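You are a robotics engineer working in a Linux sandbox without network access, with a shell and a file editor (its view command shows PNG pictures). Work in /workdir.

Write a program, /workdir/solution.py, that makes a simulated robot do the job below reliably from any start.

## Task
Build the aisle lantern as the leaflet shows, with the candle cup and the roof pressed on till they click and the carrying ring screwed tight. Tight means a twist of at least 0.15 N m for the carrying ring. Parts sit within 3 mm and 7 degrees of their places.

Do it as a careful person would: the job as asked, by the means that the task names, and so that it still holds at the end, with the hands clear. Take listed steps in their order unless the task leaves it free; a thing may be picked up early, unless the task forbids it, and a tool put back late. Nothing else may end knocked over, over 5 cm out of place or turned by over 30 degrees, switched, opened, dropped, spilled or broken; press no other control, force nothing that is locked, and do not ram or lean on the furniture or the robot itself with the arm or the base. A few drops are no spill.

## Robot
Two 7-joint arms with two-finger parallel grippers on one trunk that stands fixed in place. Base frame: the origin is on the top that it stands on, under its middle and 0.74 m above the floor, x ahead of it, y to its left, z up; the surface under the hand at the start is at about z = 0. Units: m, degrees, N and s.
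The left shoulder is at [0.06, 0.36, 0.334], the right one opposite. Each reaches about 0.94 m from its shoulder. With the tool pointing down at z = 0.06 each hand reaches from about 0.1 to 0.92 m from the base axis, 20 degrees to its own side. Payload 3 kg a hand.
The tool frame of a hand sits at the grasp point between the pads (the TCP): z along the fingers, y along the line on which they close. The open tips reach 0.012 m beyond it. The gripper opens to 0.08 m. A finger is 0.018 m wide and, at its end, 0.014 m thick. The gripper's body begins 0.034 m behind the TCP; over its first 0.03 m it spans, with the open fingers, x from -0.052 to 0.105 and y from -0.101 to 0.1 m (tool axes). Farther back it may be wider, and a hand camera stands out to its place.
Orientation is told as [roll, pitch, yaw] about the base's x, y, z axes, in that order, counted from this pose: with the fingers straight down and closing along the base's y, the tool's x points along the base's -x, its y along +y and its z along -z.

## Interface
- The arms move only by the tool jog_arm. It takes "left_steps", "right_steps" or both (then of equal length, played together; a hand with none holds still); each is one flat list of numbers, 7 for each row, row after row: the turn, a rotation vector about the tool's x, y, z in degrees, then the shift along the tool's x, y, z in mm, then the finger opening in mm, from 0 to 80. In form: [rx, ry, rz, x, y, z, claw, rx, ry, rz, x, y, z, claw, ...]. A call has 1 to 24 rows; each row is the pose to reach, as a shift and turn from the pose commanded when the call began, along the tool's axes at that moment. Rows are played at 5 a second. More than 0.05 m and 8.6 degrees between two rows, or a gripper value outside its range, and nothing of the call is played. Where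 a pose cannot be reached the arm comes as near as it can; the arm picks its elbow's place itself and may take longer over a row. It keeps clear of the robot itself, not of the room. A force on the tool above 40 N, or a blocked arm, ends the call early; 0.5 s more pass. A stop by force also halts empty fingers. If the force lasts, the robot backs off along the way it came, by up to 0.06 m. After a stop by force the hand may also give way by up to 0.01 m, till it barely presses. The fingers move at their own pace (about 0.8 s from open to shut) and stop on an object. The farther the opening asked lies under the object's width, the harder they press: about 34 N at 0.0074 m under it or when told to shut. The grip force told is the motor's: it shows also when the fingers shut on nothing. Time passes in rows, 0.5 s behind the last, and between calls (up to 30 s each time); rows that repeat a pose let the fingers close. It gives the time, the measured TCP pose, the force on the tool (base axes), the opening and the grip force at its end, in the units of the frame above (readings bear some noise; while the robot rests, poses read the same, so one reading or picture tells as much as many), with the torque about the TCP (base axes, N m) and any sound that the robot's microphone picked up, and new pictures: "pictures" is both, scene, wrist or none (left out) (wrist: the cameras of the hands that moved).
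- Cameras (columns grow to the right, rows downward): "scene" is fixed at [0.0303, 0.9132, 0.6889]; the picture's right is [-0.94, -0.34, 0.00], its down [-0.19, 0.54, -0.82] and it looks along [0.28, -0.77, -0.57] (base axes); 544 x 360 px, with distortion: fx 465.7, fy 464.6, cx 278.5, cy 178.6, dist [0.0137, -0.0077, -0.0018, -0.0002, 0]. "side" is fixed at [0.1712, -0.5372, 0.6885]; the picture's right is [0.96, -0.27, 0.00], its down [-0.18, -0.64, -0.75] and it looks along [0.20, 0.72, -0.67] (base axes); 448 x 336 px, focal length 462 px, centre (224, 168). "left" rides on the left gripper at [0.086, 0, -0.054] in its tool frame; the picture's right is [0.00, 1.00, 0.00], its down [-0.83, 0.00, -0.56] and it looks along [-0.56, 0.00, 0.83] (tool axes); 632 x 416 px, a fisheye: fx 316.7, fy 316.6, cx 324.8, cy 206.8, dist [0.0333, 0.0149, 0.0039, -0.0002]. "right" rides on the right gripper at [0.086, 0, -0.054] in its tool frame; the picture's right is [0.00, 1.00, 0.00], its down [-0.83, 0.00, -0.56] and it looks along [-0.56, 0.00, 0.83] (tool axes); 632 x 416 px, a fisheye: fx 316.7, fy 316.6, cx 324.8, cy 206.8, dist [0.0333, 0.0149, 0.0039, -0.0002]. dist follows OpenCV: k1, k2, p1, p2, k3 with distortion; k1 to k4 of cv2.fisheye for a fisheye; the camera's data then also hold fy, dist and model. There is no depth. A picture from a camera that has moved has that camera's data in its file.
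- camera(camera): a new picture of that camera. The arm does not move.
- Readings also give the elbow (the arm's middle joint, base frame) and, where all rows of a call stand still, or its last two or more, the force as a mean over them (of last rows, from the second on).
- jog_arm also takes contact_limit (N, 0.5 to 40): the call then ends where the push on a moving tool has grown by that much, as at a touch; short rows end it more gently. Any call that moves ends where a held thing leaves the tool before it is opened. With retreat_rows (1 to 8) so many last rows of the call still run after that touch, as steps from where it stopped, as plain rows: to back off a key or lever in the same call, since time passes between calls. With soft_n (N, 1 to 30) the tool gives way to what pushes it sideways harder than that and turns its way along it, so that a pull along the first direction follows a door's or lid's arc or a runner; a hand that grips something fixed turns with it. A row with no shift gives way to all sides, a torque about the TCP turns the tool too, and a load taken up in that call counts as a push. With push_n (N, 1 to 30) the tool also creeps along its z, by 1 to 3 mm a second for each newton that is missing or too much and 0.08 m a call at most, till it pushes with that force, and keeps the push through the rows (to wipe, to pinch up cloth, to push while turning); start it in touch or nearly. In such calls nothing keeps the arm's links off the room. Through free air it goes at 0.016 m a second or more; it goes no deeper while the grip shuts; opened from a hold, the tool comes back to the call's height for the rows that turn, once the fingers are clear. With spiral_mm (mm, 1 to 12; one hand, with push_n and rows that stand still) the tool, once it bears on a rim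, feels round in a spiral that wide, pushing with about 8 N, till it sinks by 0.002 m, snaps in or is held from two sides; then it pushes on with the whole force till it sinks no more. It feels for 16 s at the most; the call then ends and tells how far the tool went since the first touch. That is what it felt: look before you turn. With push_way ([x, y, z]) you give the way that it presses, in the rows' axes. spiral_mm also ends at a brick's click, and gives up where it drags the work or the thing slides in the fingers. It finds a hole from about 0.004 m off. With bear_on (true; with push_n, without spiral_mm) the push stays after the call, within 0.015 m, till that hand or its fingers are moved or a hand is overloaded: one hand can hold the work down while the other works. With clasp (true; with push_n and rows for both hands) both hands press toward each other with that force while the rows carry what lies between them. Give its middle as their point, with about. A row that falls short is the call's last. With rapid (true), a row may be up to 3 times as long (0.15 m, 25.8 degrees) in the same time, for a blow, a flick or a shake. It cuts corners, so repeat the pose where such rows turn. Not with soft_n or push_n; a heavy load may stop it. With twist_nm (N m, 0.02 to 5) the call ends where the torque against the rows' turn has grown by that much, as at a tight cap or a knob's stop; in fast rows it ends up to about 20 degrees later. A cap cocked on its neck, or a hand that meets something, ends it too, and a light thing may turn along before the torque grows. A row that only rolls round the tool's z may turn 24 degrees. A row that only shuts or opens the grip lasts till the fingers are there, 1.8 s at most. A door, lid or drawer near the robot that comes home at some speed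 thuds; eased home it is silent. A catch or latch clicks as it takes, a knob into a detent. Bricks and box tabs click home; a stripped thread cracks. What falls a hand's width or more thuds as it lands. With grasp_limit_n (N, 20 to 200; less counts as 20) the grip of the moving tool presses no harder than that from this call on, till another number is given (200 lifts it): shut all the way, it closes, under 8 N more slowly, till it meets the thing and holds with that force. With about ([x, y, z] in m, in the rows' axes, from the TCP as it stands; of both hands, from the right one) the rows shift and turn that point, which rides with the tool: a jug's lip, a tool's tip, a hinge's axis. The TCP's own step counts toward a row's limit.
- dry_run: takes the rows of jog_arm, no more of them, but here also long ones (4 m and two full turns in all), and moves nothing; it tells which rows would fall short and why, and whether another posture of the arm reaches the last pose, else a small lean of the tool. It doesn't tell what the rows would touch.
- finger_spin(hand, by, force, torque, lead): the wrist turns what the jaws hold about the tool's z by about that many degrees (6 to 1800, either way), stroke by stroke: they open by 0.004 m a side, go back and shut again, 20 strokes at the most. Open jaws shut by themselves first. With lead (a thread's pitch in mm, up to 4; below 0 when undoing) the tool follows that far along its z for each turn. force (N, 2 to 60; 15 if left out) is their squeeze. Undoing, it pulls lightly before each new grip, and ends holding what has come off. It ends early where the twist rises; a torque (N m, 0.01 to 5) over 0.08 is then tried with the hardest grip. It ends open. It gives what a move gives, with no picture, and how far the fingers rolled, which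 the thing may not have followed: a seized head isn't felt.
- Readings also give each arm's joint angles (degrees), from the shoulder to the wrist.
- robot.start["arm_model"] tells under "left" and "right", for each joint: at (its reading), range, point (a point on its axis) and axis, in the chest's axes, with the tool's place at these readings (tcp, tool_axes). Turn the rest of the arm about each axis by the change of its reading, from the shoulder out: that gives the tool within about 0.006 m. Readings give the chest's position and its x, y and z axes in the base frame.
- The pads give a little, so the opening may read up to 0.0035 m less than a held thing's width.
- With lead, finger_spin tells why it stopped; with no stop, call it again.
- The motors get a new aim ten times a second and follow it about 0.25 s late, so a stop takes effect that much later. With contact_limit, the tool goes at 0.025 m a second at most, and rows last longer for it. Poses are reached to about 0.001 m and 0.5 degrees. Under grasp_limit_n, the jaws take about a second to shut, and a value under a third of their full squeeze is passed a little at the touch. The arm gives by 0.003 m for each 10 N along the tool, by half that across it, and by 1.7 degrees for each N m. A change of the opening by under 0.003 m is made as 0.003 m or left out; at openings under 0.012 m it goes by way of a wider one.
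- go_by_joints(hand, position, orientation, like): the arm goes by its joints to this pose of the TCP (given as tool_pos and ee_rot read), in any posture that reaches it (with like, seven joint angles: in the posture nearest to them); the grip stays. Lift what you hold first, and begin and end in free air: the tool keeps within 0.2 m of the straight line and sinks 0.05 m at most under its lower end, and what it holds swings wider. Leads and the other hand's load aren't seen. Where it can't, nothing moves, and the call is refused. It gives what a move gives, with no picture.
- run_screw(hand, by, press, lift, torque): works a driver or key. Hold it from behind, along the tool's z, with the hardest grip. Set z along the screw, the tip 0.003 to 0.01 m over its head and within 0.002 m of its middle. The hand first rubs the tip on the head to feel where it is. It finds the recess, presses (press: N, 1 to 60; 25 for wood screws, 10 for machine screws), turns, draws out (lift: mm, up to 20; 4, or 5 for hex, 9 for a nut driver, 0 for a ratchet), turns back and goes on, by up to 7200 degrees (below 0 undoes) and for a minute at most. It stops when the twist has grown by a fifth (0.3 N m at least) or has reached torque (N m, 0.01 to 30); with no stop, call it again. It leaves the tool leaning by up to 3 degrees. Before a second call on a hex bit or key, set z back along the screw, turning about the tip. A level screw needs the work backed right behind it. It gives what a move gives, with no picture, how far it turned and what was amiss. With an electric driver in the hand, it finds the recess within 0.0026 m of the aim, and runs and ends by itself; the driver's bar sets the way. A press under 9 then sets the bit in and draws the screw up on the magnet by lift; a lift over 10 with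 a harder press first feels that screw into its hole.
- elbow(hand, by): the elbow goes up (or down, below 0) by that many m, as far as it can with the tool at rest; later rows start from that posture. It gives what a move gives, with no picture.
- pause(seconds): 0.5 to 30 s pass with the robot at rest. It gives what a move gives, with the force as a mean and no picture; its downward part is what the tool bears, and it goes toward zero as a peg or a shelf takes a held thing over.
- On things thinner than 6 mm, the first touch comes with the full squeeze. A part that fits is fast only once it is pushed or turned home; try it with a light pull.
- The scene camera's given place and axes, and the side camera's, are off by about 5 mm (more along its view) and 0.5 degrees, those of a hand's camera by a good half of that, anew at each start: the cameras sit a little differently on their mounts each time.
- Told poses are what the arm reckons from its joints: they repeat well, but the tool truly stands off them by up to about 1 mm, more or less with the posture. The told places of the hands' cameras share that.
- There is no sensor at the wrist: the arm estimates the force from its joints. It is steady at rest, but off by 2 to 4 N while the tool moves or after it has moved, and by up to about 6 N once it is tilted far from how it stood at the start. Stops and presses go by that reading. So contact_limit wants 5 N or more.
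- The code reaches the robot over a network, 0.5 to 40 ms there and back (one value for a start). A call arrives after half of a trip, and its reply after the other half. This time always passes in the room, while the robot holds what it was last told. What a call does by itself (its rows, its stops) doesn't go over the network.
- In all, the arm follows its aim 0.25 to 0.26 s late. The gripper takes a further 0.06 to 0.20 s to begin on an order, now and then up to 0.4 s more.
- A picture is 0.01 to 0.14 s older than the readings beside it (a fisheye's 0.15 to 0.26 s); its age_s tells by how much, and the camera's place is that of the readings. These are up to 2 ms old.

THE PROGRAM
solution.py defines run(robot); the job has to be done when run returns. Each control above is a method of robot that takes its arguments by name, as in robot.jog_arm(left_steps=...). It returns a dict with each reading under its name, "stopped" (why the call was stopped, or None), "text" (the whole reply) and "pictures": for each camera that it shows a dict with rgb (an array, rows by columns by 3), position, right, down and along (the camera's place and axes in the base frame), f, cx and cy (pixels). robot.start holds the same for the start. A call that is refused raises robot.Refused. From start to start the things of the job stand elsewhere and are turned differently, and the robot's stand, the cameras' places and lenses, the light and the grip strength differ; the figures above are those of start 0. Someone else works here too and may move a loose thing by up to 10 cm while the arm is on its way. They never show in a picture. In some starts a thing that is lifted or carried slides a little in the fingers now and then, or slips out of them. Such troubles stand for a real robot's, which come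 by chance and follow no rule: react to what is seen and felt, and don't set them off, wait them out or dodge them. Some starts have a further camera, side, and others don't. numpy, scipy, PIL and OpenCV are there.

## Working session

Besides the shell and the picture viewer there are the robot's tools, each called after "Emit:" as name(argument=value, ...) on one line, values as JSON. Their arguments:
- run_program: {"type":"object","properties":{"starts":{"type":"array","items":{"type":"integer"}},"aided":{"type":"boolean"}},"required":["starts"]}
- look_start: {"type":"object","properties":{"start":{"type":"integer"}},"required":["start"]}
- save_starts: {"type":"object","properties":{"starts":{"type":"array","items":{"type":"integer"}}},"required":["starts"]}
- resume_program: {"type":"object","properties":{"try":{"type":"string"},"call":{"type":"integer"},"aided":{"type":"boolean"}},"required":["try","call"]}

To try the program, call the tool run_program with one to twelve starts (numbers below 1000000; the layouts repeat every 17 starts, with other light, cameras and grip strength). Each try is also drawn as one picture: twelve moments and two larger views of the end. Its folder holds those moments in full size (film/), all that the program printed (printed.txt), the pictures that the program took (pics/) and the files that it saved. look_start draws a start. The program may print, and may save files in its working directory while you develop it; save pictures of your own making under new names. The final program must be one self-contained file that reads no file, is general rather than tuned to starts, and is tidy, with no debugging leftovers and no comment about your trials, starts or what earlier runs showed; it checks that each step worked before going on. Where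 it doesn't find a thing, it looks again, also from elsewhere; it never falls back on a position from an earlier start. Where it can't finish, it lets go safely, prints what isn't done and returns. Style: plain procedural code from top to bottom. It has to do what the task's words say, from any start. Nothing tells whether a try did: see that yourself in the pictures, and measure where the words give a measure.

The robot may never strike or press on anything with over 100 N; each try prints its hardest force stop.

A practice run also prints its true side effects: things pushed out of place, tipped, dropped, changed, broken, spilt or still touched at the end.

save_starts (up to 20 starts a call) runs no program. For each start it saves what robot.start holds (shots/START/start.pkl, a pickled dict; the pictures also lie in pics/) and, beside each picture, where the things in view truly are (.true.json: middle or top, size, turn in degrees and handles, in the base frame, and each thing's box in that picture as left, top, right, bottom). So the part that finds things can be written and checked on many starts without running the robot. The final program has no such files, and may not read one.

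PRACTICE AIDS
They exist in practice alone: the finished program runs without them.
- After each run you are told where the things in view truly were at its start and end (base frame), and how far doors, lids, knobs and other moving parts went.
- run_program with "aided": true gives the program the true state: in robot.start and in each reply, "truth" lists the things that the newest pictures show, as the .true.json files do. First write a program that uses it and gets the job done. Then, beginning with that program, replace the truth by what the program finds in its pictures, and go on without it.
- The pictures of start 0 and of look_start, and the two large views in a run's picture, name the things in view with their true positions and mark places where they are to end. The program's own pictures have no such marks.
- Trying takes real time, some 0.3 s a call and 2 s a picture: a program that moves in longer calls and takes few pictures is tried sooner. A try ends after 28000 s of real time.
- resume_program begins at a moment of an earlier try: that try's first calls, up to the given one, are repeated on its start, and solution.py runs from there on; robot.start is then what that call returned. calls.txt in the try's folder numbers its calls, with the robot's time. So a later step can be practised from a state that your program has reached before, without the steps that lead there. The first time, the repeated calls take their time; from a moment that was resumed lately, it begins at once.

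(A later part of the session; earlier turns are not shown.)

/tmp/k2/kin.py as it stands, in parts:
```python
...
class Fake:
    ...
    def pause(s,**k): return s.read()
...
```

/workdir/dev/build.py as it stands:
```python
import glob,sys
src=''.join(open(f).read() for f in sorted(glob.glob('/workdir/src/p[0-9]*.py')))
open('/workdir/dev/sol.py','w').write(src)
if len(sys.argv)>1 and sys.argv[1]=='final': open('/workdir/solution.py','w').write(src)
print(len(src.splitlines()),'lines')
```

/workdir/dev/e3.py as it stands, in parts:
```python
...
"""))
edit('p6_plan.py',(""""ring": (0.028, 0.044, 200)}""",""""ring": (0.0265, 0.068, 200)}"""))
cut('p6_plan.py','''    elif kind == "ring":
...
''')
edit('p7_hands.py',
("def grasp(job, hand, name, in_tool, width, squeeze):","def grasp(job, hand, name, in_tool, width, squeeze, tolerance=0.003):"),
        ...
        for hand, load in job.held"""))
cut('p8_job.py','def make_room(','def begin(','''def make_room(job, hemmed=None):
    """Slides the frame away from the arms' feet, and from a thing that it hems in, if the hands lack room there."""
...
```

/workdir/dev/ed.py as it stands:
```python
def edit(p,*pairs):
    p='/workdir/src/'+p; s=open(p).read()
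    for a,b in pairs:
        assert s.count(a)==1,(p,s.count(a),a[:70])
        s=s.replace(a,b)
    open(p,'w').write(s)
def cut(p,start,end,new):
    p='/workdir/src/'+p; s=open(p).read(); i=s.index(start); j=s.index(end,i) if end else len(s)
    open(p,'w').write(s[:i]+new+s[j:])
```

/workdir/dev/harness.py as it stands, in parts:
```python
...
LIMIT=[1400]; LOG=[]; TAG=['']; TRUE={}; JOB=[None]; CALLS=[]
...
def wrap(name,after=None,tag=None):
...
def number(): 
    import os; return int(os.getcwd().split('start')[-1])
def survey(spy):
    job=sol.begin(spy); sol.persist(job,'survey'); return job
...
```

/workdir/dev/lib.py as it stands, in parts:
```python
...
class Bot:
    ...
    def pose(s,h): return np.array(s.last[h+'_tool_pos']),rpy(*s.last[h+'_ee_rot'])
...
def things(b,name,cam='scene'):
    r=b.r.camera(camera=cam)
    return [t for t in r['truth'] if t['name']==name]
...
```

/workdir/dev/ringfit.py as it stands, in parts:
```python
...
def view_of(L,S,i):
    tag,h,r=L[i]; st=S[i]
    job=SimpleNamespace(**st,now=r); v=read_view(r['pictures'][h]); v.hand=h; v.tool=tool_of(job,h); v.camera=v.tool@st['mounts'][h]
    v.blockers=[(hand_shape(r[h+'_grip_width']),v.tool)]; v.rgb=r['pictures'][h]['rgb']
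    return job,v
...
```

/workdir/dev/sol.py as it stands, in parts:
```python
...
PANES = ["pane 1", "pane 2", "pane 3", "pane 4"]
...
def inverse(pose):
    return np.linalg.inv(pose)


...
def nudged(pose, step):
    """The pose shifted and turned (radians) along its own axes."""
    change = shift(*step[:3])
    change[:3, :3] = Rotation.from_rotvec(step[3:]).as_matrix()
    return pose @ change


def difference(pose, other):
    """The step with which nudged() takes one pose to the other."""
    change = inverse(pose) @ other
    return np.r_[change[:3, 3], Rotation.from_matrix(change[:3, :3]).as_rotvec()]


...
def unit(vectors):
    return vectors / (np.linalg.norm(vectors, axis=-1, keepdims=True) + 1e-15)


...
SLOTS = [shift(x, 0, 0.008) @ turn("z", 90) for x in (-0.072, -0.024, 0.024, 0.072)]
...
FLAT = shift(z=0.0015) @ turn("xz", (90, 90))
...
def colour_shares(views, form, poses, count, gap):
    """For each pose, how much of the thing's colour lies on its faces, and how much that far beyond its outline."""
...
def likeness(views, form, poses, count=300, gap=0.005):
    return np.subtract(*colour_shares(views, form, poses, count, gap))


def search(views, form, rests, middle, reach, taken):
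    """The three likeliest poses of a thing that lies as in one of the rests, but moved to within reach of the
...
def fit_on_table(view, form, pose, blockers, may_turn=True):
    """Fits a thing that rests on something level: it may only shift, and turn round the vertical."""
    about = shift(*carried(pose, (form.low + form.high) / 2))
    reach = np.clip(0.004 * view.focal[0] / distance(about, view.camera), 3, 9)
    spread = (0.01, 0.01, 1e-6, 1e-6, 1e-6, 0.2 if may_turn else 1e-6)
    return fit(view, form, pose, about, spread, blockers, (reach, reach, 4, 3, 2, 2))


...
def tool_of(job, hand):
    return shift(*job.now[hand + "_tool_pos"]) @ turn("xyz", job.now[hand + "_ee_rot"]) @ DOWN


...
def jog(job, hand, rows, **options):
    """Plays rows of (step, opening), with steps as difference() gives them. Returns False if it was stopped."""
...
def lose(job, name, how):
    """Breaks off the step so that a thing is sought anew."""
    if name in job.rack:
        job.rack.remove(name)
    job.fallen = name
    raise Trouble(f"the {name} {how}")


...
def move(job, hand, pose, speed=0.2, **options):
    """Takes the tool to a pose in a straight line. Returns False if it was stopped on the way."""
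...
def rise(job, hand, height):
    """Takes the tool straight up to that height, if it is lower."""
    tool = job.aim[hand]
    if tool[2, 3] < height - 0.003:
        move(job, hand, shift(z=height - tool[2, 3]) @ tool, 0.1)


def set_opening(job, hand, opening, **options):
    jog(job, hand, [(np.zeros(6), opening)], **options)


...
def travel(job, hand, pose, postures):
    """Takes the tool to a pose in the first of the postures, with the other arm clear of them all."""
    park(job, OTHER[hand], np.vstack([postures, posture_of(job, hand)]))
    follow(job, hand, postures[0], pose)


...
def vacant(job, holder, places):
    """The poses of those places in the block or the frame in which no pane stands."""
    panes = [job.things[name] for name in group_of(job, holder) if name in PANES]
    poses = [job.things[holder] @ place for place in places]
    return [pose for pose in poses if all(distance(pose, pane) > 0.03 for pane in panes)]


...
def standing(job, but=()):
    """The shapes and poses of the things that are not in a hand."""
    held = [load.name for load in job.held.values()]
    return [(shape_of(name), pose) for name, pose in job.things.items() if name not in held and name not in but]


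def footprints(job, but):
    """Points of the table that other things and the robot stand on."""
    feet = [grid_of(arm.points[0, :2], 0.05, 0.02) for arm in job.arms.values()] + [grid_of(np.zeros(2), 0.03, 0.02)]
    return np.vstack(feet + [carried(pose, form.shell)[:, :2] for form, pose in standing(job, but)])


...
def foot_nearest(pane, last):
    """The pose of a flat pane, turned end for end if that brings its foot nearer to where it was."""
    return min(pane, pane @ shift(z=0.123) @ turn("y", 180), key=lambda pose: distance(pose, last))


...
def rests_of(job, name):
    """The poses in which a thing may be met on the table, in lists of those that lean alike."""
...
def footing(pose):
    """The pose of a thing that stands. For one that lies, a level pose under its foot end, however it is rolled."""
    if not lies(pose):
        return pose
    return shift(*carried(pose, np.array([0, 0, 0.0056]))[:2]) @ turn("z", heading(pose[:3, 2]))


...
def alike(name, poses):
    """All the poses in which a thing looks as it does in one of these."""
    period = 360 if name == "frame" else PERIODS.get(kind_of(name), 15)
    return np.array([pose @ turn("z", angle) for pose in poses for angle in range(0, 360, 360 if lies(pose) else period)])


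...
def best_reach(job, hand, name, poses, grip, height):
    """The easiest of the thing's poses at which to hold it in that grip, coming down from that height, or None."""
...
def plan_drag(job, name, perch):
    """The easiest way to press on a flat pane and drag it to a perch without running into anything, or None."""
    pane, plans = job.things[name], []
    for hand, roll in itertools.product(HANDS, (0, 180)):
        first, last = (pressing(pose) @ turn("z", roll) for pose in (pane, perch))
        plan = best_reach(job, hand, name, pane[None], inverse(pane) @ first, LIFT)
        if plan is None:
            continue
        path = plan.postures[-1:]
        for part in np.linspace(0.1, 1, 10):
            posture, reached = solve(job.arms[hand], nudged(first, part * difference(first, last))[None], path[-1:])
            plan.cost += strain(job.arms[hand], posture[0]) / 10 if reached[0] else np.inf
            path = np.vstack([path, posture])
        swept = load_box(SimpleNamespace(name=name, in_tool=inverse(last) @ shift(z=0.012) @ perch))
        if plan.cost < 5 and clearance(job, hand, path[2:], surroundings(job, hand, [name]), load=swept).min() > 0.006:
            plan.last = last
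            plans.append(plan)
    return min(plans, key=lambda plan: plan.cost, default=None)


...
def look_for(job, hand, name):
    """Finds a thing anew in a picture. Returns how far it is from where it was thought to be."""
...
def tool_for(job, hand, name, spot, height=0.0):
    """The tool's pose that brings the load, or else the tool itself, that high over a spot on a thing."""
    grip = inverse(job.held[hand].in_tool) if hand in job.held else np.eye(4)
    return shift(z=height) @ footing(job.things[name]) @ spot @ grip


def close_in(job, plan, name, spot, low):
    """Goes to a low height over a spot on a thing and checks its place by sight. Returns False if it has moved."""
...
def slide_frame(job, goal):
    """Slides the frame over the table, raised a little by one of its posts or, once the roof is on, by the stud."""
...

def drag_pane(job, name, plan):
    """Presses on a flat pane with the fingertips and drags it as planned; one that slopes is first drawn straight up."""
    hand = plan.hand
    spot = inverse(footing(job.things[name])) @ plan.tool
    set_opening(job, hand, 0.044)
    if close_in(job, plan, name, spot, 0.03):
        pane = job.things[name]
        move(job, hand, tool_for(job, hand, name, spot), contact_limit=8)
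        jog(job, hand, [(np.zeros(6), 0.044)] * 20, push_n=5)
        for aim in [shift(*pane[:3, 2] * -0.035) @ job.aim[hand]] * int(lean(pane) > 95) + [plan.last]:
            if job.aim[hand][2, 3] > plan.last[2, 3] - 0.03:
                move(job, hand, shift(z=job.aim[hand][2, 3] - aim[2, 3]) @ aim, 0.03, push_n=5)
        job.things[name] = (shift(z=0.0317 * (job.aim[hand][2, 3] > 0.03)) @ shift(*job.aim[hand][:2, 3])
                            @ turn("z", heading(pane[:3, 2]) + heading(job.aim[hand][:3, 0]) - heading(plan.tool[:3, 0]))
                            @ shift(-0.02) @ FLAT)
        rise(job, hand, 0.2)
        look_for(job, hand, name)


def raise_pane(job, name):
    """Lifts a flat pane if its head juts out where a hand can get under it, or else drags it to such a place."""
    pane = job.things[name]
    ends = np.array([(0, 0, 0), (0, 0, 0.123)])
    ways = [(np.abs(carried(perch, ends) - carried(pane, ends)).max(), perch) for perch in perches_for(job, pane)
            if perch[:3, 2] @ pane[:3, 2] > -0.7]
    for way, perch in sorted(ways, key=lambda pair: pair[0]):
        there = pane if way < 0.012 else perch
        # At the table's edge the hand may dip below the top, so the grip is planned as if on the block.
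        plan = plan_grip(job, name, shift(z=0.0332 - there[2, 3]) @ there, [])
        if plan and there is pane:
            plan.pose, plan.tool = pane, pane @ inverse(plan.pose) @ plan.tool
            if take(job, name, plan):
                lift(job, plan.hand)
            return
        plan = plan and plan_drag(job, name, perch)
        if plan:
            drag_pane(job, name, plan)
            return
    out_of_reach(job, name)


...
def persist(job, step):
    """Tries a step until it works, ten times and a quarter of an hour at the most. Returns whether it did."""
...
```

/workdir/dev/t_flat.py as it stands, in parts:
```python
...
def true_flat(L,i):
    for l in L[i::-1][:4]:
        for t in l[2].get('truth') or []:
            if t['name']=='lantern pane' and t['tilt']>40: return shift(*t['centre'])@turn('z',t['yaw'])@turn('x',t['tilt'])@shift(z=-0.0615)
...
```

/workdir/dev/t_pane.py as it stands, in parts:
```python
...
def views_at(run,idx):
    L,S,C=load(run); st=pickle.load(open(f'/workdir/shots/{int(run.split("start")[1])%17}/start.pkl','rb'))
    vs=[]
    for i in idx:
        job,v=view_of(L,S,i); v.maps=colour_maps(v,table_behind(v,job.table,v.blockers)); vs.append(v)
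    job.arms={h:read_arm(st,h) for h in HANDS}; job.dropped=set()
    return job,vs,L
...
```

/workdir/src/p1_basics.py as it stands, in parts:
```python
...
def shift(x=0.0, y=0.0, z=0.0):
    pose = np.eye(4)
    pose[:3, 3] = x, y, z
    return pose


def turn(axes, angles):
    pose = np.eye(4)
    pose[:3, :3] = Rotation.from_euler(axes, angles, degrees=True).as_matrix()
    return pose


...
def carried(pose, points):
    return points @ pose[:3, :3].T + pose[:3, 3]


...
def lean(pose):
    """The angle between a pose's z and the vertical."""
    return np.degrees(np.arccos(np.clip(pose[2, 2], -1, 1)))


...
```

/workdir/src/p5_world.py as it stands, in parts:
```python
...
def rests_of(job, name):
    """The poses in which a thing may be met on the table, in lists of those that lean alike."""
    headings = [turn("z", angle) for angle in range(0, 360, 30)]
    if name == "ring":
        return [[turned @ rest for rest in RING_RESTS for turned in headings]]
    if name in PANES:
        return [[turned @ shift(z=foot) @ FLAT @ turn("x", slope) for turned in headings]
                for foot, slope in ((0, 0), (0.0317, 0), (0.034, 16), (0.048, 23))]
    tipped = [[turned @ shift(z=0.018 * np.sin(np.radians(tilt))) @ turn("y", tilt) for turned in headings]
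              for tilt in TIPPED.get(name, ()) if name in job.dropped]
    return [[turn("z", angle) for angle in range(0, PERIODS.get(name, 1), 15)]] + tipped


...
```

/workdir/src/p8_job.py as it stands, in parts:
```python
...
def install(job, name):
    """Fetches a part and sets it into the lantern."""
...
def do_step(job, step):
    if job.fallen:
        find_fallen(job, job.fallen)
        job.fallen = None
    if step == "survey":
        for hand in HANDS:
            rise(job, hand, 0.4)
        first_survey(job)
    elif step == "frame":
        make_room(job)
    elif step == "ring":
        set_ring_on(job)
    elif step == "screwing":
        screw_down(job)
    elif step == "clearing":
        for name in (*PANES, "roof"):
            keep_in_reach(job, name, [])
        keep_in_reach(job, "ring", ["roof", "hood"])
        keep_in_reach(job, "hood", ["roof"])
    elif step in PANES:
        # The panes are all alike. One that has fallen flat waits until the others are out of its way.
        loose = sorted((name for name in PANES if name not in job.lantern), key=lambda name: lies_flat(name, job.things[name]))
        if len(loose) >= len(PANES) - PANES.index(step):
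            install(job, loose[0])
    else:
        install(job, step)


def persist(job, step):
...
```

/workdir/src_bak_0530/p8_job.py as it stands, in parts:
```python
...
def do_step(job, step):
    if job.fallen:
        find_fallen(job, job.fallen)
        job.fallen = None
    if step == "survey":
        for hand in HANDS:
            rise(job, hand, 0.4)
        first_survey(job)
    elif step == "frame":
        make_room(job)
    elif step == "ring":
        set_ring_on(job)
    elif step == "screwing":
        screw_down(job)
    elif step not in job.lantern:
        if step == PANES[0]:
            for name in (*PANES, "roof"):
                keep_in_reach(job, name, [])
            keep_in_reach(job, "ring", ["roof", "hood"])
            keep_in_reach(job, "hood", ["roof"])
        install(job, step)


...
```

```bash
cd /workdir/dev; sed -i 's/tag,h,r=L\[i\]; st=S\[i\]/tag,h,r=L[i]; st=S[max(k for k in S if k<=i)]/' ringfit.py; python3 - <<'E'
from ed import *
edit('p8_job.py',('''    else:
        install(job, step)
''','''    elif step not in job.lantern:
        install(job, step)
'''))
E
python3 build.py; OMP_NUM_THREADS=1 python3 t_flat.py 2>&1 | sed 's/np.float64//g'
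```

```text
2090 lines
030_start0 [28, 29, 30, 31] True lean 90 90 z 0.001 [ 0. -1. -1. -1. -1. -1.] like [0.67] match [(0.71), (0.76), (0.8), (0.7)] block True [ 0.3 -0.1] 3.0s
030_start0 [32] True lean 90 90 z 0.001 [ 1.  1. -1. -0.  1. -1.] like [0.59] match [(0.4)] block True [-10.3   0.5] 0.9s
030_start0 [33] False lean 0 90 z 0.1 [ 40.  30.  98.  53. 152. 221.] like [0.] match [0.0] block True [-0.1  0.1] 0.8s
030_start0 [34] True lean 90 90 z 0.001 [-1. -3. -1. -1. -3. -1.] like [0.9] match [(0.53)] block True [79.4  0.6] 1.2s
030_start0 [35, 36, 37, 38] True lean 90 90 z 0.001 [ 0.  0. -1. -0.  0. -1.] like [0.72] match [(0.81), (0.83), (0.83), (0.84)] block True [75.3  0.2] 2.8s
030_start1 [25, 26, 27, 28] True lean 106 106 z 0.035 [ 0. -1.  1. -0. -1.  1.] like [0.96] match [(0.76), (0.75), (0.82), (0.71)] block True [-2.  -1.5] 3.2s
030_start1 [29] True lean 90 90 z 0.001 [-0. -2. -1. -1. -2. -1.] like [0.74] match [(0.62)] block True [ 0.  -0.5] 1.2s
030_start1 [31] True lean 90 90 z 0.001 [-1. -2. -1. -1. -2. -1.] like [0.88] match [(0.68)] block True [ 77.4 -24.8] 1.3s
030_start1 [32, 33, 34, 35] True lean 90 90 z 0.002 [ 0. -1. -0.  0. -1. -0.] like [0.86] match [(0.88), (0.76), (0.84), (0.8)] block True [ 77.1 -26.3] 3.1s
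030_start13 [28, 29, 30, 31] True lean 106 105 z 0.035 [ 0. -1.  2. -1. -1. -0.] like [0.97] match [(0.74), (0.73), (0.8), (0.71)] block True [-0.  -0.1] 3.1s
030_start13 [32] True lean 106 105 z 0.035 [ 0.  2.  2. -2.  1. -0.] like [0.65] match [(0.54)] block True [ 3.8 -0.2] 1.0s
030_start13 [34] True lean 90 90 z 0.002 [ 81. -48. -32. -79.  23. -32.] like [0.57] match [(0.31)] block True [ 0.4 -0.1] 1.3s
030_start13 [35, 36, 37, 38] True lean 90 90 z 0.033 [ 1. -0. -1. -0. -0. -1.] like [0.85] match [(0.86), (0.69), (0.81), (0.8)] block True [ 0.7 -0.2] 3.3s
030_start13 [39] True lean 90 90 z 0.033 [ 1. -0. -1. -0. -1. -1.] like [0.65] match [(0.81)] block True [0.3 0.7] 1.4s
030_start13 [40] True lean 90 90 z 0.033 [ 0. -0. -1. -0. -0. -1.] like [0.63] match [(0.55)] block True [ 0.6 -0.2] 1.2s
030_start13 [41] True lean 90 90 z 0.002 [119. -23. -32. -40.  49. -32.] like [0.] match [(0.46)] block True [ 0.7 -0.1] 1.0s
030_start5 [25, 26, 27, 28] True lean 90 106 z 0.002 [ -4.   4. -34.   0.  -0.  -1.] like [0.79] match [(0.5), (0.48), (0.59), (0.43)] block True [-2.1 -0.1] 3.1s
030_start5 [29] True lean 90 106 z 0.033 [-12.   6.  -3.   2.   6.  31.] like [0.49] match [(0.26)] block True [ 1.8 -0.1] 1.2s
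030_start5 [31] True lean 90 90 z 0.033 [-1.  2. -1. -0.  3. -1.] like [0.69] match [(0.7)] block True [ 0.2 -0.1] 1.1s
030_start5 [32, 33, 34, 35] True lean 90 90 z 0.033 [-0. -0. -1.  0. -0. -1.] like [0.86] match [(0.84), (0.73), (0.82), (0.8)] block True [ 0.7 -0.4] 3.1s
030_start5 [36] True lean 113 90 z 0.049 [ -1.  -6.  15.   4.   6. -33.] like [0.78] match [(0.42)] block True [ 1.2 -1. ] 1.4s
030_start5 [37] True lean 90 90 z 0.001 [ 97. -47. -33. -50.  45. -33.] like [0.44] match [(0.55)] block True [ 1.2 -1.4] 1.5s
030_start5 [38] False lean 0 90 z 0.1 [ 40.  30.  66.  12. 150. 189.] like [0.] match [(0.13)] block True [ 1.3 -1.9] 1.3s
```

```bash
cd /workdir/dev; cat > t_flat2.py <<'E'
from t_flat import *
def dbg(run,idx):
    job,views,L=views_at(run,idx); T=true_flat(L,idx[-1]); name=[p for p in PANES if p not in job.lantern][0]; job.things[name]=T
    if name in job.rack: job.rack.remove(name)
    ends=np.array([(0,0,0),(0,0,0.123)]); print(run,idx,'true like',likeness(views,GLASS,T[None]).round(2),colour_shares(views,GLASS,T[None],300,0.005).ravel().round(2),[round(fit_on_table(v,SHAPES['pane'],T,v.blockers)[1],2) for v in views])
    for turns in rests_of(job,name):
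        for g in search(views,GLASS,turns,T[:2,3]+(0.04,0.03),0.12,footprints(job,[name,'block']))[:2]:
            g=foot_nearest(g,T) if abs(lean(g)-90)<5 else g
            print('  ',round(lean(g)),round(g[2,3],3),np.round((carried(g,ends)-carried(T,ends))[:,:2]*1000).ravel(),likeness(views,GLASS,g[None]).round(2),[round(fit_on_table(v,SHAPES['pane'],g,v.blockers)[1],2) for v in views])
    return views
ims=[]
for a in (('030_start5',[25,26,27,28]),('030_start13',[34]),('030_start5',[36]),('030_start5',[37])):
    v=dbg(*a)[0]; m=v.maps['white']; ims.append(np.hstack([v.rgb[...,::-1],np.uint8(255*np.dstack([m[...,0],m[...,0],m[...,1]*0.5+m[...,0]*.5]))]))
cv2.imwrite('../view/s.png',cv2.resize(np.vstack(ims),None,fx=0.7,fy=0.7))
E
OMP_NUM_THREADS=1 python3 t_flat2.py 2>&1 | sed 's/np.float64//g'
```

```text
030_start5 [25, 26, 27, 28] true like [0.95] [0.96 0.01] [(0.8), (0.77), (0.84), (0.76)]
   90 0.002 [-8. -2.  7. -2.] [0.68] [(0.46), (0.4), (0.56), (0.43)]
   90 0.002 [-9.  2.  5.  2.] [0.75] [(0.5), (0.48), (0.38), (0.43)]
   90 0.033 [  8.   6. -13.  -3.] [0.72] [(0.18), (0.25), (0.24), (0.19)]
   90 0.033 [-7. -1.  7. -1.] [0.72] [(0.29), (0.25), (0.23), (0.44)]
   106 0.036 [  38. -106.  -40.  117.] [0.83] [(0.42), (0.49), (0.24), (0.4)]
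   106 0.036 [ 8.  2. -9. -1.] [0.79] [(0.3), (0.27), (0.28), (0.28)]
   113 0.05 [ 9. -1. -9.  1.] [0.76] [(0.34), (0.25), (0.29), (0.3)]
   113 0.05 [  36. -101.  -40.  117.] [0.75] [(0.41), (0.48), (0.22), (0.3)]
030_start13 [34] true like [0.48] [0.93 0.45] [(0.59)]
   90 0.002 [ 82. -41. -71.  18.] [0.59] [(0.1)]
   90 0.002 [ 58.  10. -96.  70.] [0.51] [(0.33)]
   90 0.033 [-10.  -3.   4.   3.] [0.48] [(0.19)]
   90 0.033 [-10.   3.  -0.   7.] [0.51] [(0.15)]
   106 0.036 [ -0. -10.   4.  -4.] [0.45] [(0.22)]
   106 0.036 [ 75. -39. -71.  16.] [0.6] [(0.09)]
   113 0.05 [  1. -22.   6.  -9.] [0.6] [(0.24)]
   113 0.05 [  56. -118.  -52.   91.] [0.43] [(0.26)]
030_start5 [36] true like [0.83] [0.88 0.04] [(0.78)]
   90 0.002 [12. 23.  1. 21.] [0.49] [(0.19)]
   90 0.002 [11. 23. -0. 21.] [0.5] [(0.18)]
   90 0.033 [-18. -13.  13.  -2.] [0.5] [(0.15)]
   90 0.033 [-10.  -1.   9.   5.] [0.68] [(0.19)]
   106 0.036 [-5. -4. 12.  7.] [0.72] [(0.2)]
   106 0.036 [ 22. -97. -21. 140.] [0.73] [(0.46)]
   113 0.05 [-5. -7. 11.  8.] [0.79] [(0.4)]
   113 0.05 [ 17. -94. -22. 138.] [0.7] [(0.41)]
030_start5 [37] true like [0.62] [0.74 0.12] [(0.51)]
   90 0.002 [-18. -69.  76.  67.] [0.54] [(0.13)]
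   90 0.002 [ 34.  34. -10.  32.] [0.21] [(0.11)]
   90 0.033 [-14. -13.  13.  -3.] [0.44] [(0.13)]
   90 0.033 [-58. -59.  37.  47.] [0.45] [(0.1)]
   106 0.036 [  32. -116.  -12.  121.] [0.55] [(0.27)]
   106 0.036 [-0.  0. 17. 11.] [0.52] [(0.18)]
   113 0.05 [ -6. -67.  24. 151.] [0.46] [(0.17)]
   113 0.05 [  23. -125.   -9.  108.] [0.51] [(0.24)]
```

View /workdir/view/s.png

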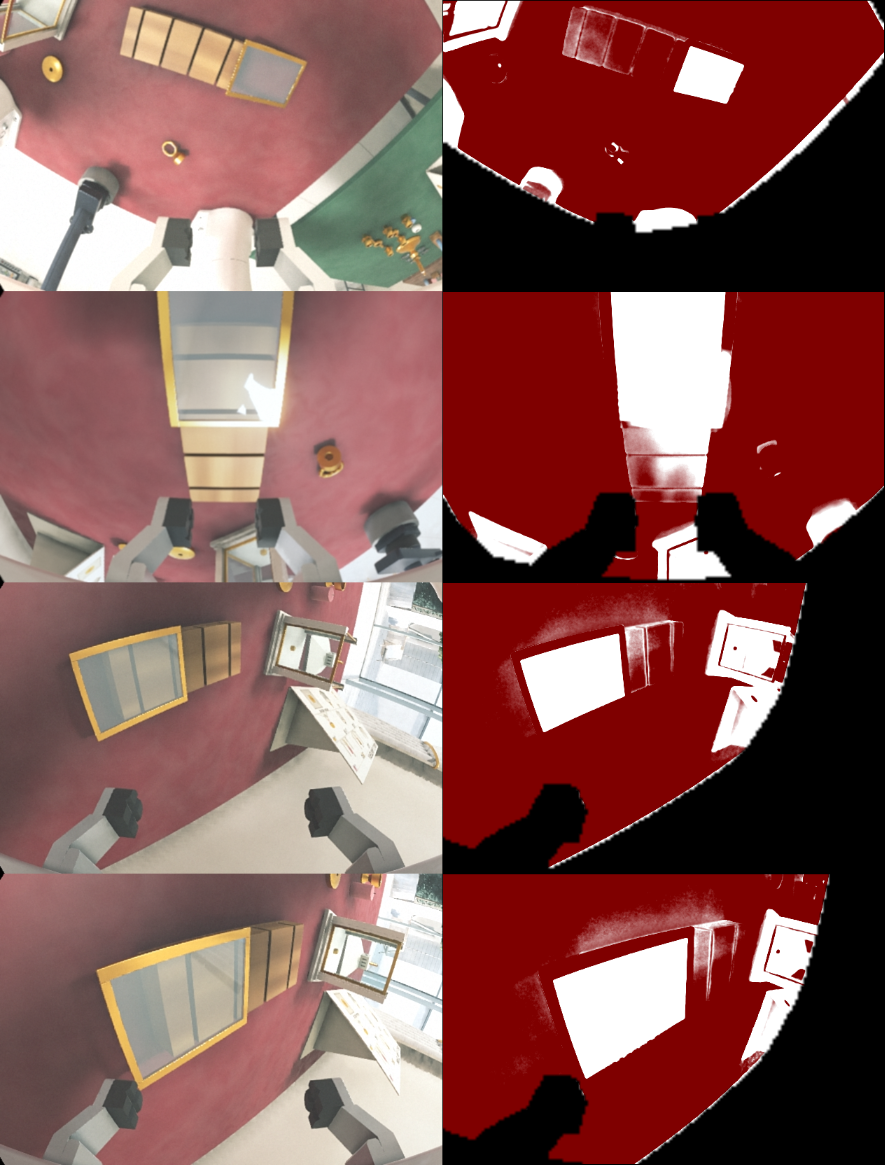

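```bash
cd /workdir/dev; python3 - <<'E'
from ed import *
edit('p5_world.py',('''        return [[turned @ shift(z=foot) @ FLAT @ turn("x", slope) for turned in headings]
''','''        return [[turn("z", angle) @ shift(z=foot) @ FLAT @ turn("x", slope) for angle in range(0, 360, 10)]
'''))
E
python3 build.py; OMP_NUM_THREADS=1 python3 t_flat.py 2>&1 | sed 's/np.float64//g' | cut -c1-150
```

```text
2090 lines
030_start0 [28, 29, 30, 31] True lean 90 90 z 0.001 [ 0. -1. -1. -1. -1. -1.] like [0.67] match [(0.71), (0.76), (0.8), (0.7)] block True [ 0.3 -0.1] 
030_start0 [32] True lean 90 90 z 0.001 [ 1.  1. -1. -0.  1. -1.] like [0.59] match [(0.4)] block True [-10.3   0.5] 1.5s
030_start0 [33] False lean 0 90 z 0.1 [ 40.  30.  98.  53. 152. 221.] like [0.] match [0.0] block True [-0.1  0.1] 1.0s
030_start0 [34] True lean 90 90 z 0.001 [-1. -3. -1. -1. -3. -1.] like [0.9] match [(0.53)] block True [79.4  0.6] 1.6s
030_start0 [35, 36, 37, 38] True lean 90 90 z 0.001 [ 0.  0. -1. -0.  0. -1.] like [0.72] match [(0.81), (0.83), (0.83), (0.84)] block True [75.3  0.2
030_start1 [25, 26, 27, 28] True lean 106 106 z 0.035 [ 0. -1.  1. -0. -1.  1.] like [0.96] match [(0.76), (0.75), (0.82), (0.71)] block True [-2.  -1
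030_start1 [29] True lean 90 90 z 0.001 [-0. -2. -1. -1. -2. -1.] like [0.74] match [(0.62)] block True [ 0.  -0.5] 1.5s
030_start1 [31] True lean 90 90 z 0.001 [-1. -2. -1. -1. -2. -1.] like [0.88] match [(0.68)] block True [ 77.4 -24.8] 1.8s
030_start1 [32, 33, 34, 35] True lean 90 90 z 0.002 [ 0. -1. -0.  0. -1. -0.] like [0.86] match [(0.88), (0.76), (0.84), (0.8)] block True [ 77.1 -26.
030_start13 [28, 29, 30, 31] True lean 106 105 z 0.035 [ 0. -1.  2. -1. -1. -0.] like [0.97] match [(0.74), (0.73), (0.8), (0.71)] block True [-0.  -0
030_start13 [32] True lean 106 105 z 0.035 [ 0.  2.  2. -2.  1. -0.] like [0.65] match [(0.54)] block True [ 3.8 -0.2] 1.5s
030_start13 [34] True lean 90 90 z 0.002 [ 92. -55. -32. -68.  16. -32.] like [0.56] match [(0.29)] block True [ 0.4 -0.1] 2.0s
030_start13 [35, 36, 37, 38] True lean 90 90 z 0.033 [ 1. -0. -1. -0. -0. -1.] like [0.85] match [(0.86), (0.7), (0.81), (0.8)] block True [ 0.7 -0.2]
030_start13 [39] True lean 90 90 z 0.033 [-7. -3. -1. -8. -4. -1.] like [0.59] match [(0.42)] block True [0.3 0.7] 1.9s
030_start13 [40] True lean 90 90 z 0.033 [ 0. -0. -1. -0. -0. -1.] like [0.63] match [(0.55)] block True [ 0.6 -0.2] 1.5s
030_start13 [41] True lean 90 90 z 0.002 [119. -23. -32. -40.  49. -32.] like [0.] match [(0.46)] block True [ 0.7 -0.1] 1.1s
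030_start5 [25, 26, 27, 28] True lean 106 106 z 0.035 [-0.  0. -0. -0.  0. -0.] like [0.94] match [(0.8), (0.77), (0.84), (0.76)] block True [-2.1 -0.
030_start5 [29] True lean 106 106 z 0.035 [ 0.  1. -0. -0.  1. -0.] like [0.58] match [(0.7)] block True [ 1.8 -0.1] 1.5s
030_start5 [31] True lean 90 90 z 0.033 [-1.  2. -1. -0.  3. -1.] like [0.69] match [(0.7)] block True [ 0.2 -0.1] 2.0s
030_start5 [32, 33, 34, 35] True lean 90 90 z 0.033 [-0. -0. -1.  0. -0. -1.] like [0.86] match [(0.85), (0.73), (0.82), (0.8)] block True [ 0.7 -0.4]
030_start5 [36] True lean 90 90 z 0.033 [-0.  1. -1.  0.  1. -1.] like [0.86] match [(0.83)] block True [ 1.2 -1. ] 2.2s
030_start5 [37] True lean 90 90 z 0.033 [ 0.  1. -1.  0.  1. -1.] like [0.64] match [(0.57)] block True [ 1.2 -1.4] 1.5s
030_start5 [38] True lean 90 90 z 0.001 [110. -40. -33. -37.  52. -33.] like [0.] match [(0.43)] block True [ 1.3 -1.9] 1.1s
```

```bash
cd /workdir/dev; python3 - <<'E'
from ed import *
cut('p7_hands.py','def drag_pane(','def raise_pane(','''def drag_pane(job, name, plan):
    """Presses on a flat pane with the fingertips and drags it to the planned perch."""
    hand = plan.hand
    spot = inverse(footing(job.things[name])) @ plan.tool
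    set_opening(job, hand, 0.044)
    if not close_in(job, plan, name, spot, 0.03):
        return
    pane = job.things[name]
    move(job, hand, tool_for(job, hand, name, spot), contact_limit=8)
    jog(job, hand, [(np.zeros(6), 0.044)] * 20, push_n=5)
    if job.aim[hand][2, 3] > plan.perch[2, 3]:
        if lean(pane) > 95:
            # Only its foot rests on the block, so it must not turn yet.
            move(job, hand, shift(*pane[:2, 2] * -0.035) @ job.aim[hand], 0.03, push_n=5)
        move(job, hand, shift(z=-0.0125) @ plan.last, 0.03, push_n=5)
        job.things[name] = plan.perch
    rise(job, hand, 0.2)
    look_for(job, hand, name)


''')
edit('p6_plan.py',('plan.last = last','plan.perch, plan.last = perch, last'))
E
python3 build.py; cat > x_flat.py <<'E'
import harness,sol,truth,numpy as np
from harness import LOG
from sol import shift,turn,unit,nudged,inverse,difference,carried,heading,lean,PANES,SLOTS
def true_pane():
    for l in LOG[::-1][:4]:
        for t in l[2].get('truth') or []:
            if t['name']=='lantern pane' and t['tilt']>40: return shift(*t['centre'])@turn('z',t['yaw'])@turn('x',t['tilt'])@shift(z=-0.0615)
ENDS=np.array([(0,0,0),(0,0,0.123)])
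def show(job,name,what):
    P=job.things[name]; T=true_pane(); B=inverse(job.things['block'])
    print(what,'t',round(job.now['time_s']),'lean',round(lean(P)),'ends in block',np.round(carried(B@P,ENDS)*1000).ravel(),'err',None if T is None else np.round((carried(P,ENDS)-carried(T,ENDS))*1000).ravel())
def topple(job,hand,slot,way,rng,height):
    name=job.held[hand].name
    plan=sol.best_reach(job,hand,name,sol.alike(name,[shift(z=height)@shift(*way*0.005)@slot]),inverse(job.held[hand].in_tool),0.14)
    sol.travel(job,hand,shift(z=0.14)@plan.tool,plan.postures); sol.move(job,hand,plan.tool)
    c=shift(*plan.pose[:3,3]); tilt=nudged(np.eye(4),np.r_[0,0,0,np.cross([0,0,1],way)*np.radians(rng.uniform(2,7))])
    sol.move(job,hand,c@tilt@inverse(c)@plan.tool)
    job.held.pop(hand); job.things[name]=plan.pose
    T=job.aim[hand]; sol.jog(job,hand,[(difference(T,shift(z=0.0175*i)@T),0.012) for i in (0,0,1,2,3,4,5,6)]); job.now=job.robot.pause(seconds=2)
    sol.lose(job,name,'was dropped on purpose')
def exp(spy):
    harness.LIMIT[0]=1200
    job=harness.survey(spy); n=harness.number(); rng=np.random.default_rng(n); sol.persist(job,'frame')
    harness.wrap('find_fallen',lambda r,job,name:show(job,name,'FOUND'))
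    harness.wrap('drag_pane',lambda r,job,name,plan:show(job,name,'DRAGGED'),lambda *a:'drag')
    harness.wrap('scoop',lambda r,job,hand,name:print('scooped',job.now[hand+'_ft_force']))
    insert=sol.insert; count=[0]; first=PANES[n%4]
    def bad_insert(job,hand):
        name=job.held[hand].name
        if name==first and count[0]<2:
            count[0]+=1; B=job.things['block']; others=[p for p in job.rack[1:]]; free=sol.vacant(job,'block',SLOTS)
            if others:
                mid=np.mean([job.things[p][:3,3] for p in others],axis=0); slot=min(free,key=lambda s:np.linalg.norm(s[:3,3]-mid)); way=unit((slot[:3,3]-mid)*[1,1,0])
            else:
                slot=free[rng.choice([0,3])]; way=unit((slot-B)[:3,3]*[1,1,0])*rng.choice([1,1,-1])
            T=true_pane()
            if T is not None: print(' in hand err',np.round(difference(sol.tool_of(job,hand)@job.held[hand].in_tool,T)*[1e3,1e3,1e3,57,57,57],1))
            topple(job,hand,slot,way,rng,rng.uniform(0.025,0.03))
        return insert(job,hand)
    sol.insert=bad_insert
    for step in PANES+['roof']:
        if not sol.persist(job,step): print('GAVE UP',step); return
    F=job.things['frame']; others=np.vstack([carried(p,f.shell)[:,:2] for f,p in sol.standing(job,job.lantern)])
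    steps=[np.r_[np.cos(a),np.sin(a)]*0.07 for a in np.arange(0,6.28,0.3)]
    d=max(steps,key=lambda d:min(0.13,np.linalg.norm(others-F[:2,3]-d,axis=1).min())-0.1*np.linalg.norm(F[:2,3]+d-(0.4,0.05)))
    print('slide',d); sol.slide_frame(job,shift(*d)@F); print('slid to',np.round(difference(shift(*d)@F,job.things['frame']),3),job.popped,job.clicked)
E
```

```text
2091 lines
```

Emit:
run_program(starts=[0,1,2,3,13,10,7,12], aided=true)

```text
start 0: the program ran to its end; ended at 802 s after 444 calls; force stops 0; side effects: lantern pane is still touched; picture: runs/031_start0/film.png
truly, at the start (base frame, m): lantern frame middle [0.179, 0.191, 0.072], turned -88.0 degrees; votive candle middle [0.295, 0.24, 0.026], turned 149.0 degrees; lantern pane middle [0.379, 0.02, 0.07], turned -6.0 degrees; lantern pane middle [0.374, -0.024, 0.07], turned -6.0 degrees; lantern pane middle [0.368, -0.075, 0.07], turned -6.0 degrees; lantern pane middle [0.363, -0.119, 0.07], turned -6.0 degrees; chimney hood middle [0.523, -0.002, 0.006], turned -123.0 degrees; candle cup middle [0.436, 0.133, 0.024], turned 61.0 degrees; lantern roof middle [0.338, 0.445, 0.046], turned -97.0 degrees; carrying ring middle [0.21, -0.006, 0.01], turned 56.0 degrees; leaflet middle [0.615, 0.392, 0.133], turned -86.0 degrees; pane block middle [0.371, -0.049, 0.016], turned -96.0 degrees
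truly, at the end (base frame, m): lantern frame middle [0.21, 0.126, 0.072], turned -88.0 degrees; votive candle middle [0.295, 0.24, 0.026], turned 149.0 degrees; lantern pane middle [0.209, 0.178, 0.08], turned 2.0 degrees; lantern pane middle [0.262, 0.128, 0.08], turned 92.0 degrees; lantern pane middle [0.212, 0.074, 0.08], turned 2.0 degrees; lantern pane middle [0.376, 0.02, 0.206], turned -7.0 degrees; chimney hood middle [0.523, -0.002, 0.006], turned -123.0 degrees; candle cup middle [0.436, 0.133, 0.024], turned 61.0 degrees; lantern roof middle [0.338, 0.445, 0.046], turned -97.0 degrees; carrying ring middle [0.21, -0.006, 0.01], turned 56.0 degrees; pane block middle [0.371, -0.05, 0.016], turned -97.0 degrees

start 1: the program ran to its end; ended at 894 s after 497 calls; force stops 0; side effects: none; picture: runs/031_start1/film.png
truly, at the start (base frame, m): lantern frame middle [0.324, 0.023, 0.072], turned 5.0 degrees; votive candle middle [0.218, 0.204, 0.026], turned 6.0 degrees; lantern pane middle [0.38, -0.096, 0.07], turned 5.0 degrees; lantern pane middle [0.384, -0.14, 0.07], turned 5.0 degrees; lantern pane middle [0.388, -0.191, 0.07], turned 5.0 degrees; lantern pane middle [0.392, -0.236, 0.07], turned 5.0 degrees; chimney hood middle [0.19, -0.112, 0.006], turned 166.0 degrees; candle cup middle [0.393, 0.176, 0.024], turned 132.0 degrees; lantern roof middle [0.356, 0.386, 0.046], turned 158.0 degrees; carrying ring middle [0.49, -0.063, 0.01], turned 41.0 degrees; leaflet middle [0.618, 0.239, 0.133], turned -97.0 degrees; pane block middle [0.386, -0.166, 0.016], turned -85.0 degrees
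truly, at the end (base frame, m): lantern frame middle [0.285, 0.002, 0.072], turned -24.0 degrees; votive candle middle [0.218, 0.204, 0.026], turned 6.0 degrees; lantern pane middle [0.307, 0.05, 0.08], turned -24.0 degrees; lantern pane middle [0.237, 0.023, 0.08], turned 66.0 degrees; lantern pane middle [0.332, -0.019, 0.08], turned 66.0 degrees; lantern pane middle [0.264, -0.047, 0.08], turned -24.0 degrees; chimney hood middle [0.19, -0.112, 0.006], turned 166.0 degrees; candle cup middle [0.393, 0.176, 0.024], turned 132.0 degrees; lantern roof middle [0.285, 0.002, 0.181], turned 156.0 degrees; carrying ring middle [0.49, -0.063, 0.01], turned 41.0 degrees; pane block middle [0.386, -0.166, 0.016], turned -85.0 degrees

start 2: the program ran to its end; ended at 305 s after 174 calls; force stops 0; side effects: none; picture: runs/031_start2/film.png
truly, at the start (base frame, m): lantern frame middle [0.267, 0.106, 0.072], turned 96.0 degrees; votive candle middle [0.214, 0.272, 0.026], turned -41.0 degrees; lantern pane middle [0.368, -0.018, 0.07], turned 11.0 degrees; lantern pane middle [0.376, -0.062, 0.07], turned 11.0 degrees; lantern pane middle [0.385, -0.112, 0.07], turned 11.0 degrees; lantern pane middle [0.394, -0.156, 0.07], turned 11.0 degrees; chimney hood middle [0.1, -0.148, 0.006], turned 169.0 degrees; candle cup middle [0.444, 0.169, 0.024], turned 180.0 degrees; lantern roof middle [0.388, 0.368, 0.046], turned 11.0 degrees; carrying ring middle [0.078, 0.142, 0.01], turned -131.0 degrees; leaflet middle [0.591, 0.45, 0.133], turned -90.0 degrees; pane block middle [0.381, -0.087, 0.016], turned -79.0 degrees
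truly, at the end (base frame, m): lantern frame middle [0.267, 0.106, 0.072], turned 96.0 degrees; votive candle middle [0.214, 0.272, 0.026], turned -41.0 degrees; lantern pane middle [0.261, 0.158, 0.08], turned 6.0 degrees; lantern pane middle [0.394, -0.156, 0.034], turned 11.0 degrees; lantern pane middle [0.216, 0.101, 0.08], turned 96.0 degrees; lantern pane middle [0.272, 0.055, 0.08], turned 6.0 degrees; chimney hood middle [0.1, -0.148, 0.006], turned 169.0 degrees; candle cup middle [0.444, 0.169, 0.024], turned 180.0 degrees; lantern roof middle [0.388, 0.368, 0.046], turned 11.0 degrees; carrying ring middle [0.078, 0.142, 0.01], turned -131.0 degrees; pane block middle [0.381, -0.087, 0.016], turned -79.0 degrees

start 3: the program ran to its end; ended at 399 s after 223 calls; force stops 0; side effects: none; picture: runs/031_start3/film.png
truly, at the start (base frame, m): lantern frame middle [0.238, -0.099, 0.072], turned -174.0 degrees; votive candle middle [0.474, 0.051, 0.026], turned 34.0 degrees; lantern pane middle [0.552, -0.171, 0.07], turned -30.0 degrees; lantern pane middle [0.53, -0.21, 0.07], turned -30.0 degrees; lantern pane middle [0.504, -0.254, 0.07], turned -30.0 degrees; lantern pane middle [0.482, -0.293, 0.07], turned -30.0 degrees; chimney hood middle [0.334, -0.337, 0.006], turned 134.0 degrees; candle cup middle [0.21, 0.297, 0.024], turned 117.0 degrees; lantern roof middle [0.339, 0.158, 0.046], turned 113.0 degrees; carrying ring middle [0.259, -0.438, 0.01], turned 10.0 degrees; leaflet middle [0.629, 0.184, 0.133], turned -93.0 degrees; pane block middle [0.517, -0.232, 0.016], turned -120.0 degrees
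truly, at the end (base frame, m): lantern frame middle [0.238, -0.099, 0.072], turned -174.0 degrees; votive candle middle [0.474, 0.051, 0.026], turned 34.0 degrees; lantern pane middle [0.535, -0.218, 0.034], turned 54.0 degrees; lantern pane middle [0.233, -0.048, 0.08], turned 6.0 degrees; lantern pane middle [0.289, -0.094, 0.08], turned -84.0 degrees; lantern pane middle [0.243, -0.151, 0.08], turned 6.0 degrees; chimney hood middle [0.334, -0.337, 0.006], turned 134.0 degrees; candle cup middle [0.21, 0.297, 0.024], turned 117.0 degrees; lantern roof middle [0.339, 0.158, 0.046], turned 113.0 degrees; carrying ring middle [0.259, -0.438, 0.01], turned 10.0 degrees; pane block middle [0.544, -0.261, 0.016], turned -124.0 degrees

start 13: the program ran to its end; ended at 364 s after 212 calls; force stops 0; side effects: none; picture: runs/031_start13/film.png
truly, at the start (base frame, m): lantern frame middle [0.181, 0.104, 0.072], turned 61.0 degrees; votive candle middle [0.358, 0.43, 0.026], turned -78.0 degrees; lantern pane middle [0.344, -0.021, 0.07], turned 21.0 degrees; lantern pane middle [0.36, -0.063, 0.07], turned 21.0 degrees; lantern pane middle [0.379, -0.111, 0.07], turned 21.0 degrees; lantern pane middle [0.395, -0.152, 0.07], turned 21.0 degrees; chimney hood middle [0.346, 0.211, 0.006], turned -119.0 degrees; candle cup middle [0.45, 0.266, 0.024], turned 114.0 degrees; lantern roof middle [0.235, 0.466, 0.046], turned 10.0 degrees; carrying ring middle [0.224, -0.077, 0.01], turned -130.0 degrees; leaflet middle [0.611, 0.491, 0.133], turned -94.0 degrees; pane block middle [0.37, -0.087, 0.016], turned -69.0 degrees
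truly, at the end (base frame, m): lantern frame middle [0.215, 0.126, 0.072], turned 61.0 degrees; votive candle middle [0.358, 0.43, 0.026], turned -78.0 degrees; lantern pane middle [0.19, 0.081, 0.08], turned 151.0 degrees; lantern pane middle [0.24, 0.171, 0.08], turned 151.0 degrees; lantern pane middle [0.399, -0.158, 0.034], turned 21.0 degrees; lantern pane middle [0.26, 0.101, 0.08], turned 61.0 degrees; chimney hood middle [0.346, 0.211, 0.006], turned -119.0 degrees; candle cup middle [0.45, 0.266, 0.024], turned 114.0 degrees; lantern roof middle [0.235, 0.466, 0.046], turned 10.0 degrees; carrying ring middle [0.224, -0.077, 0.01], turned -130.0 degrees; pane block middle [0.37, -0.087, 0.016], turned -69.0 degrees

start 10: the program ran to its end; ended at 298 s after 164 calls; force stops 0; side effects: none; picture: runs/031_start10/film.png
truly, at the start (base frame, m): lantern frame middle [0.139, 0.122, 0.072], turned -131.0 degrees; votive candle middle [0.333, 0.433, 0.026], turned 28.0 degrees; lantern pane middle [0.372, -0.009, 0.07], turned -79.0 degrees; lantern pane middle [0.328, -0.017, 0.07], turned -79.0 degrees; lantern pane middle [0.278, -0.028, 0.07], turned -79.0 degrees; lantern pane middle [0.234, -0.036, 0.07], turned -79.0 degrees; chimney hood middle [0.366, 0.212, 0.006], turned 146.0 degrees; candle cup middle [0.467, 0.13, 0.024], turned -72.0 degrees; lantern roof middle [0.518, 0.392, 0.046], turned 36.0 degrees; carrying ring middle [0.125, -0.054, 0.01], turned -115.0 degrees; leaflet middle [0.685, 0.092, 0.133], turned -134.0 degrees; pane block middle [0.303, -0.023, 0.016], turned -169.0 degrees
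truly, at the end (base frame, m): lantern frame middle [0.215, 0.125, 0.072], turned -131.0 degrees; votive candle middle [0.333, 0.433, 0.026], turned 28.0 degrees; lantern pane middle [0.181, 0.086, 0.08], turned -41.0 degrees; lantern pane middle [0.255, -0.033, 0.034], turned -78.0 degrees; lantern pane middle [0.249, 0.164, 0.08], turned -41.0 degrees; lantern pane middle [0.254, 0.091, 0.08], turned -131.0 degrees; chimney hood middle [0.366, 0.212, 0.006], turned 146.0 degrees; candle cup middle [0.467, 0.13, 0.024], turned -72.0 degrees; lantern roof middle [0.518, 0.392, 0.046], turned 36.0 degrees; carrying ring middle [0.125, -0.054, 0.01], turned -115.0 degrees; pane block middle [0.303, -0.023, 0.016], turned -169.0 degrees

start 7: the program ran to its end; ended at 266 s after 151 calls; force stops 0; side effects: none; picture: runs/031_start7/film.png
truly, at the start (base frame, m): lantern frame middle [0.412, 0.17, 0.072], turned 90.0 degrees; votive candle middle [0.406, 0.391, 0.026], turned -103.0 degrees; lantern pane middle [0.378, -0.005, 0.07], turned 4.0 degrees; lantern pane middle [0.381, -0.05, 0.07], turned 4.0 degrees; lantern pane middle [0.384, -0.101, 0.07], turned 4.0 degrees; lantern pane middle [0.387, -0.145, 0.07], turned 4.0 degrees; chimney hood middle [0.466, -0.244, 0.006], turned 63.0 degrees; candle cup middle [0.226, 0.107, 0.024], turned 136.0 degrees; lantern roof middle [0.267, 0.324, 0.046], turned -93.0 degrees; carrying ring middle [0.497, -0.023, 0.01], turned 74.0 degrees; leaflet middle [0.609, 0.511, 0.133], turned -78.0 degrees; pane block middle [0.383, -0.075, 0.016], turned -86.0 degrees
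truly, at the end (base frame, m): lantern frame middle [0.411, 0.17, 0.072], turned 90.0 degrees; votive candle middle [0.406, 0.391, 0.026], turned -103.0 degrees; lantern pane middle [0.383, 0.053, 0.05], turned 4.0 degrees; lantern pane middle [0.412, 0.221, 0.08], turned 0.0 degrees; lantern pane middle [0.359, 0.17, 0.08], turned 90.0 degrees; lantern pane middle [0.411, 0.118, 0.08], turned 0.0 degrees; chimney hood middle [0.466, -0.244, 0.006], turned 63.0 degrees; candle cup middle [0.226, 0.107, 0.024], turned 136.0 degrees; lantern roof middle [0.267, 0.324, 0.046], turned -93.0 degrees; carrying ring middle [0.497, -0.023, 0.01], turned 74.0 degrees; pane block middle [0.383, -0.076, 0.016], turned -86.0 degrees

start 12: the program ran to its end; ended at 348 s after 188 calls; force stops 0; side effects: none; picture: runs/031_start12/film.png
truly, at the start (base frame, m): lantern frame middle [0.332, 0.133, 0.072], turned -9.0 degrees; votive candle middle [0.209, 0.204, 0.026], turned 94.0 degrees; lantern pane middle [0.305, 0.006, 0.07], turned -1.0 degrees; lantern pane middle [0.304, -0.038, 0.07], turned -1.0 degrees; lantern pane middle [0.303, -0.089, 0.07], turned -1.0 degrees; lantern pane middle [0.302, -0.134, 0.07], turned -1.0 degrees; chimney hood middle [0.48, 0.199, 0.006], turned -50.0 degrees; candle cup middle [0.214, 0.307, 0.024], turned 98.0 degrees; lantern roof middle [0.398, 0.35, 0.046], turned 145.0 degrees; carrying ring middle [0.145, 0.119, 0.01], turned 70.0 degrees; leaflet middle [0.651, 0.334, 0.133], turned -89.0 degrees; pane block middle [0.303, -0.064, 0.016], turned -91.0 degrees
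truly, at the end (base frame, m): lantern frame middle [0.332, 0.133, 0.072], turned -9.0 degrees; votive candle middle [0.209, 0.204, 0.026], turned 94.0 degrees; lantern pane middle [0.34, 0.184, 0.08], turned -9.0 degrees; lantern pane middle [0.323, 0.082, 0.08], turned -9.0 degrees; lantern pane middle [0.383, 0.125, 0.08], turned -99.0 degrees; lantern pane middle [0.3, -0.144, 0.034], turned -1.0 degrees; chimney hood middle [0.48, 0.199, 0.006], turned -50.0 degrees; candle cup middle [0.214, 0.307, 0.024], turned 98.0 degrees; lantern roof middle [0.398, 0.35, 0.046], turned 145.0 degrees; carrying ring middle [0.145, 0.119, 0.01], turned 70.0 degrees; pane block middle [0.303, -0.064, 0.016], turned -91.0 degrees
```

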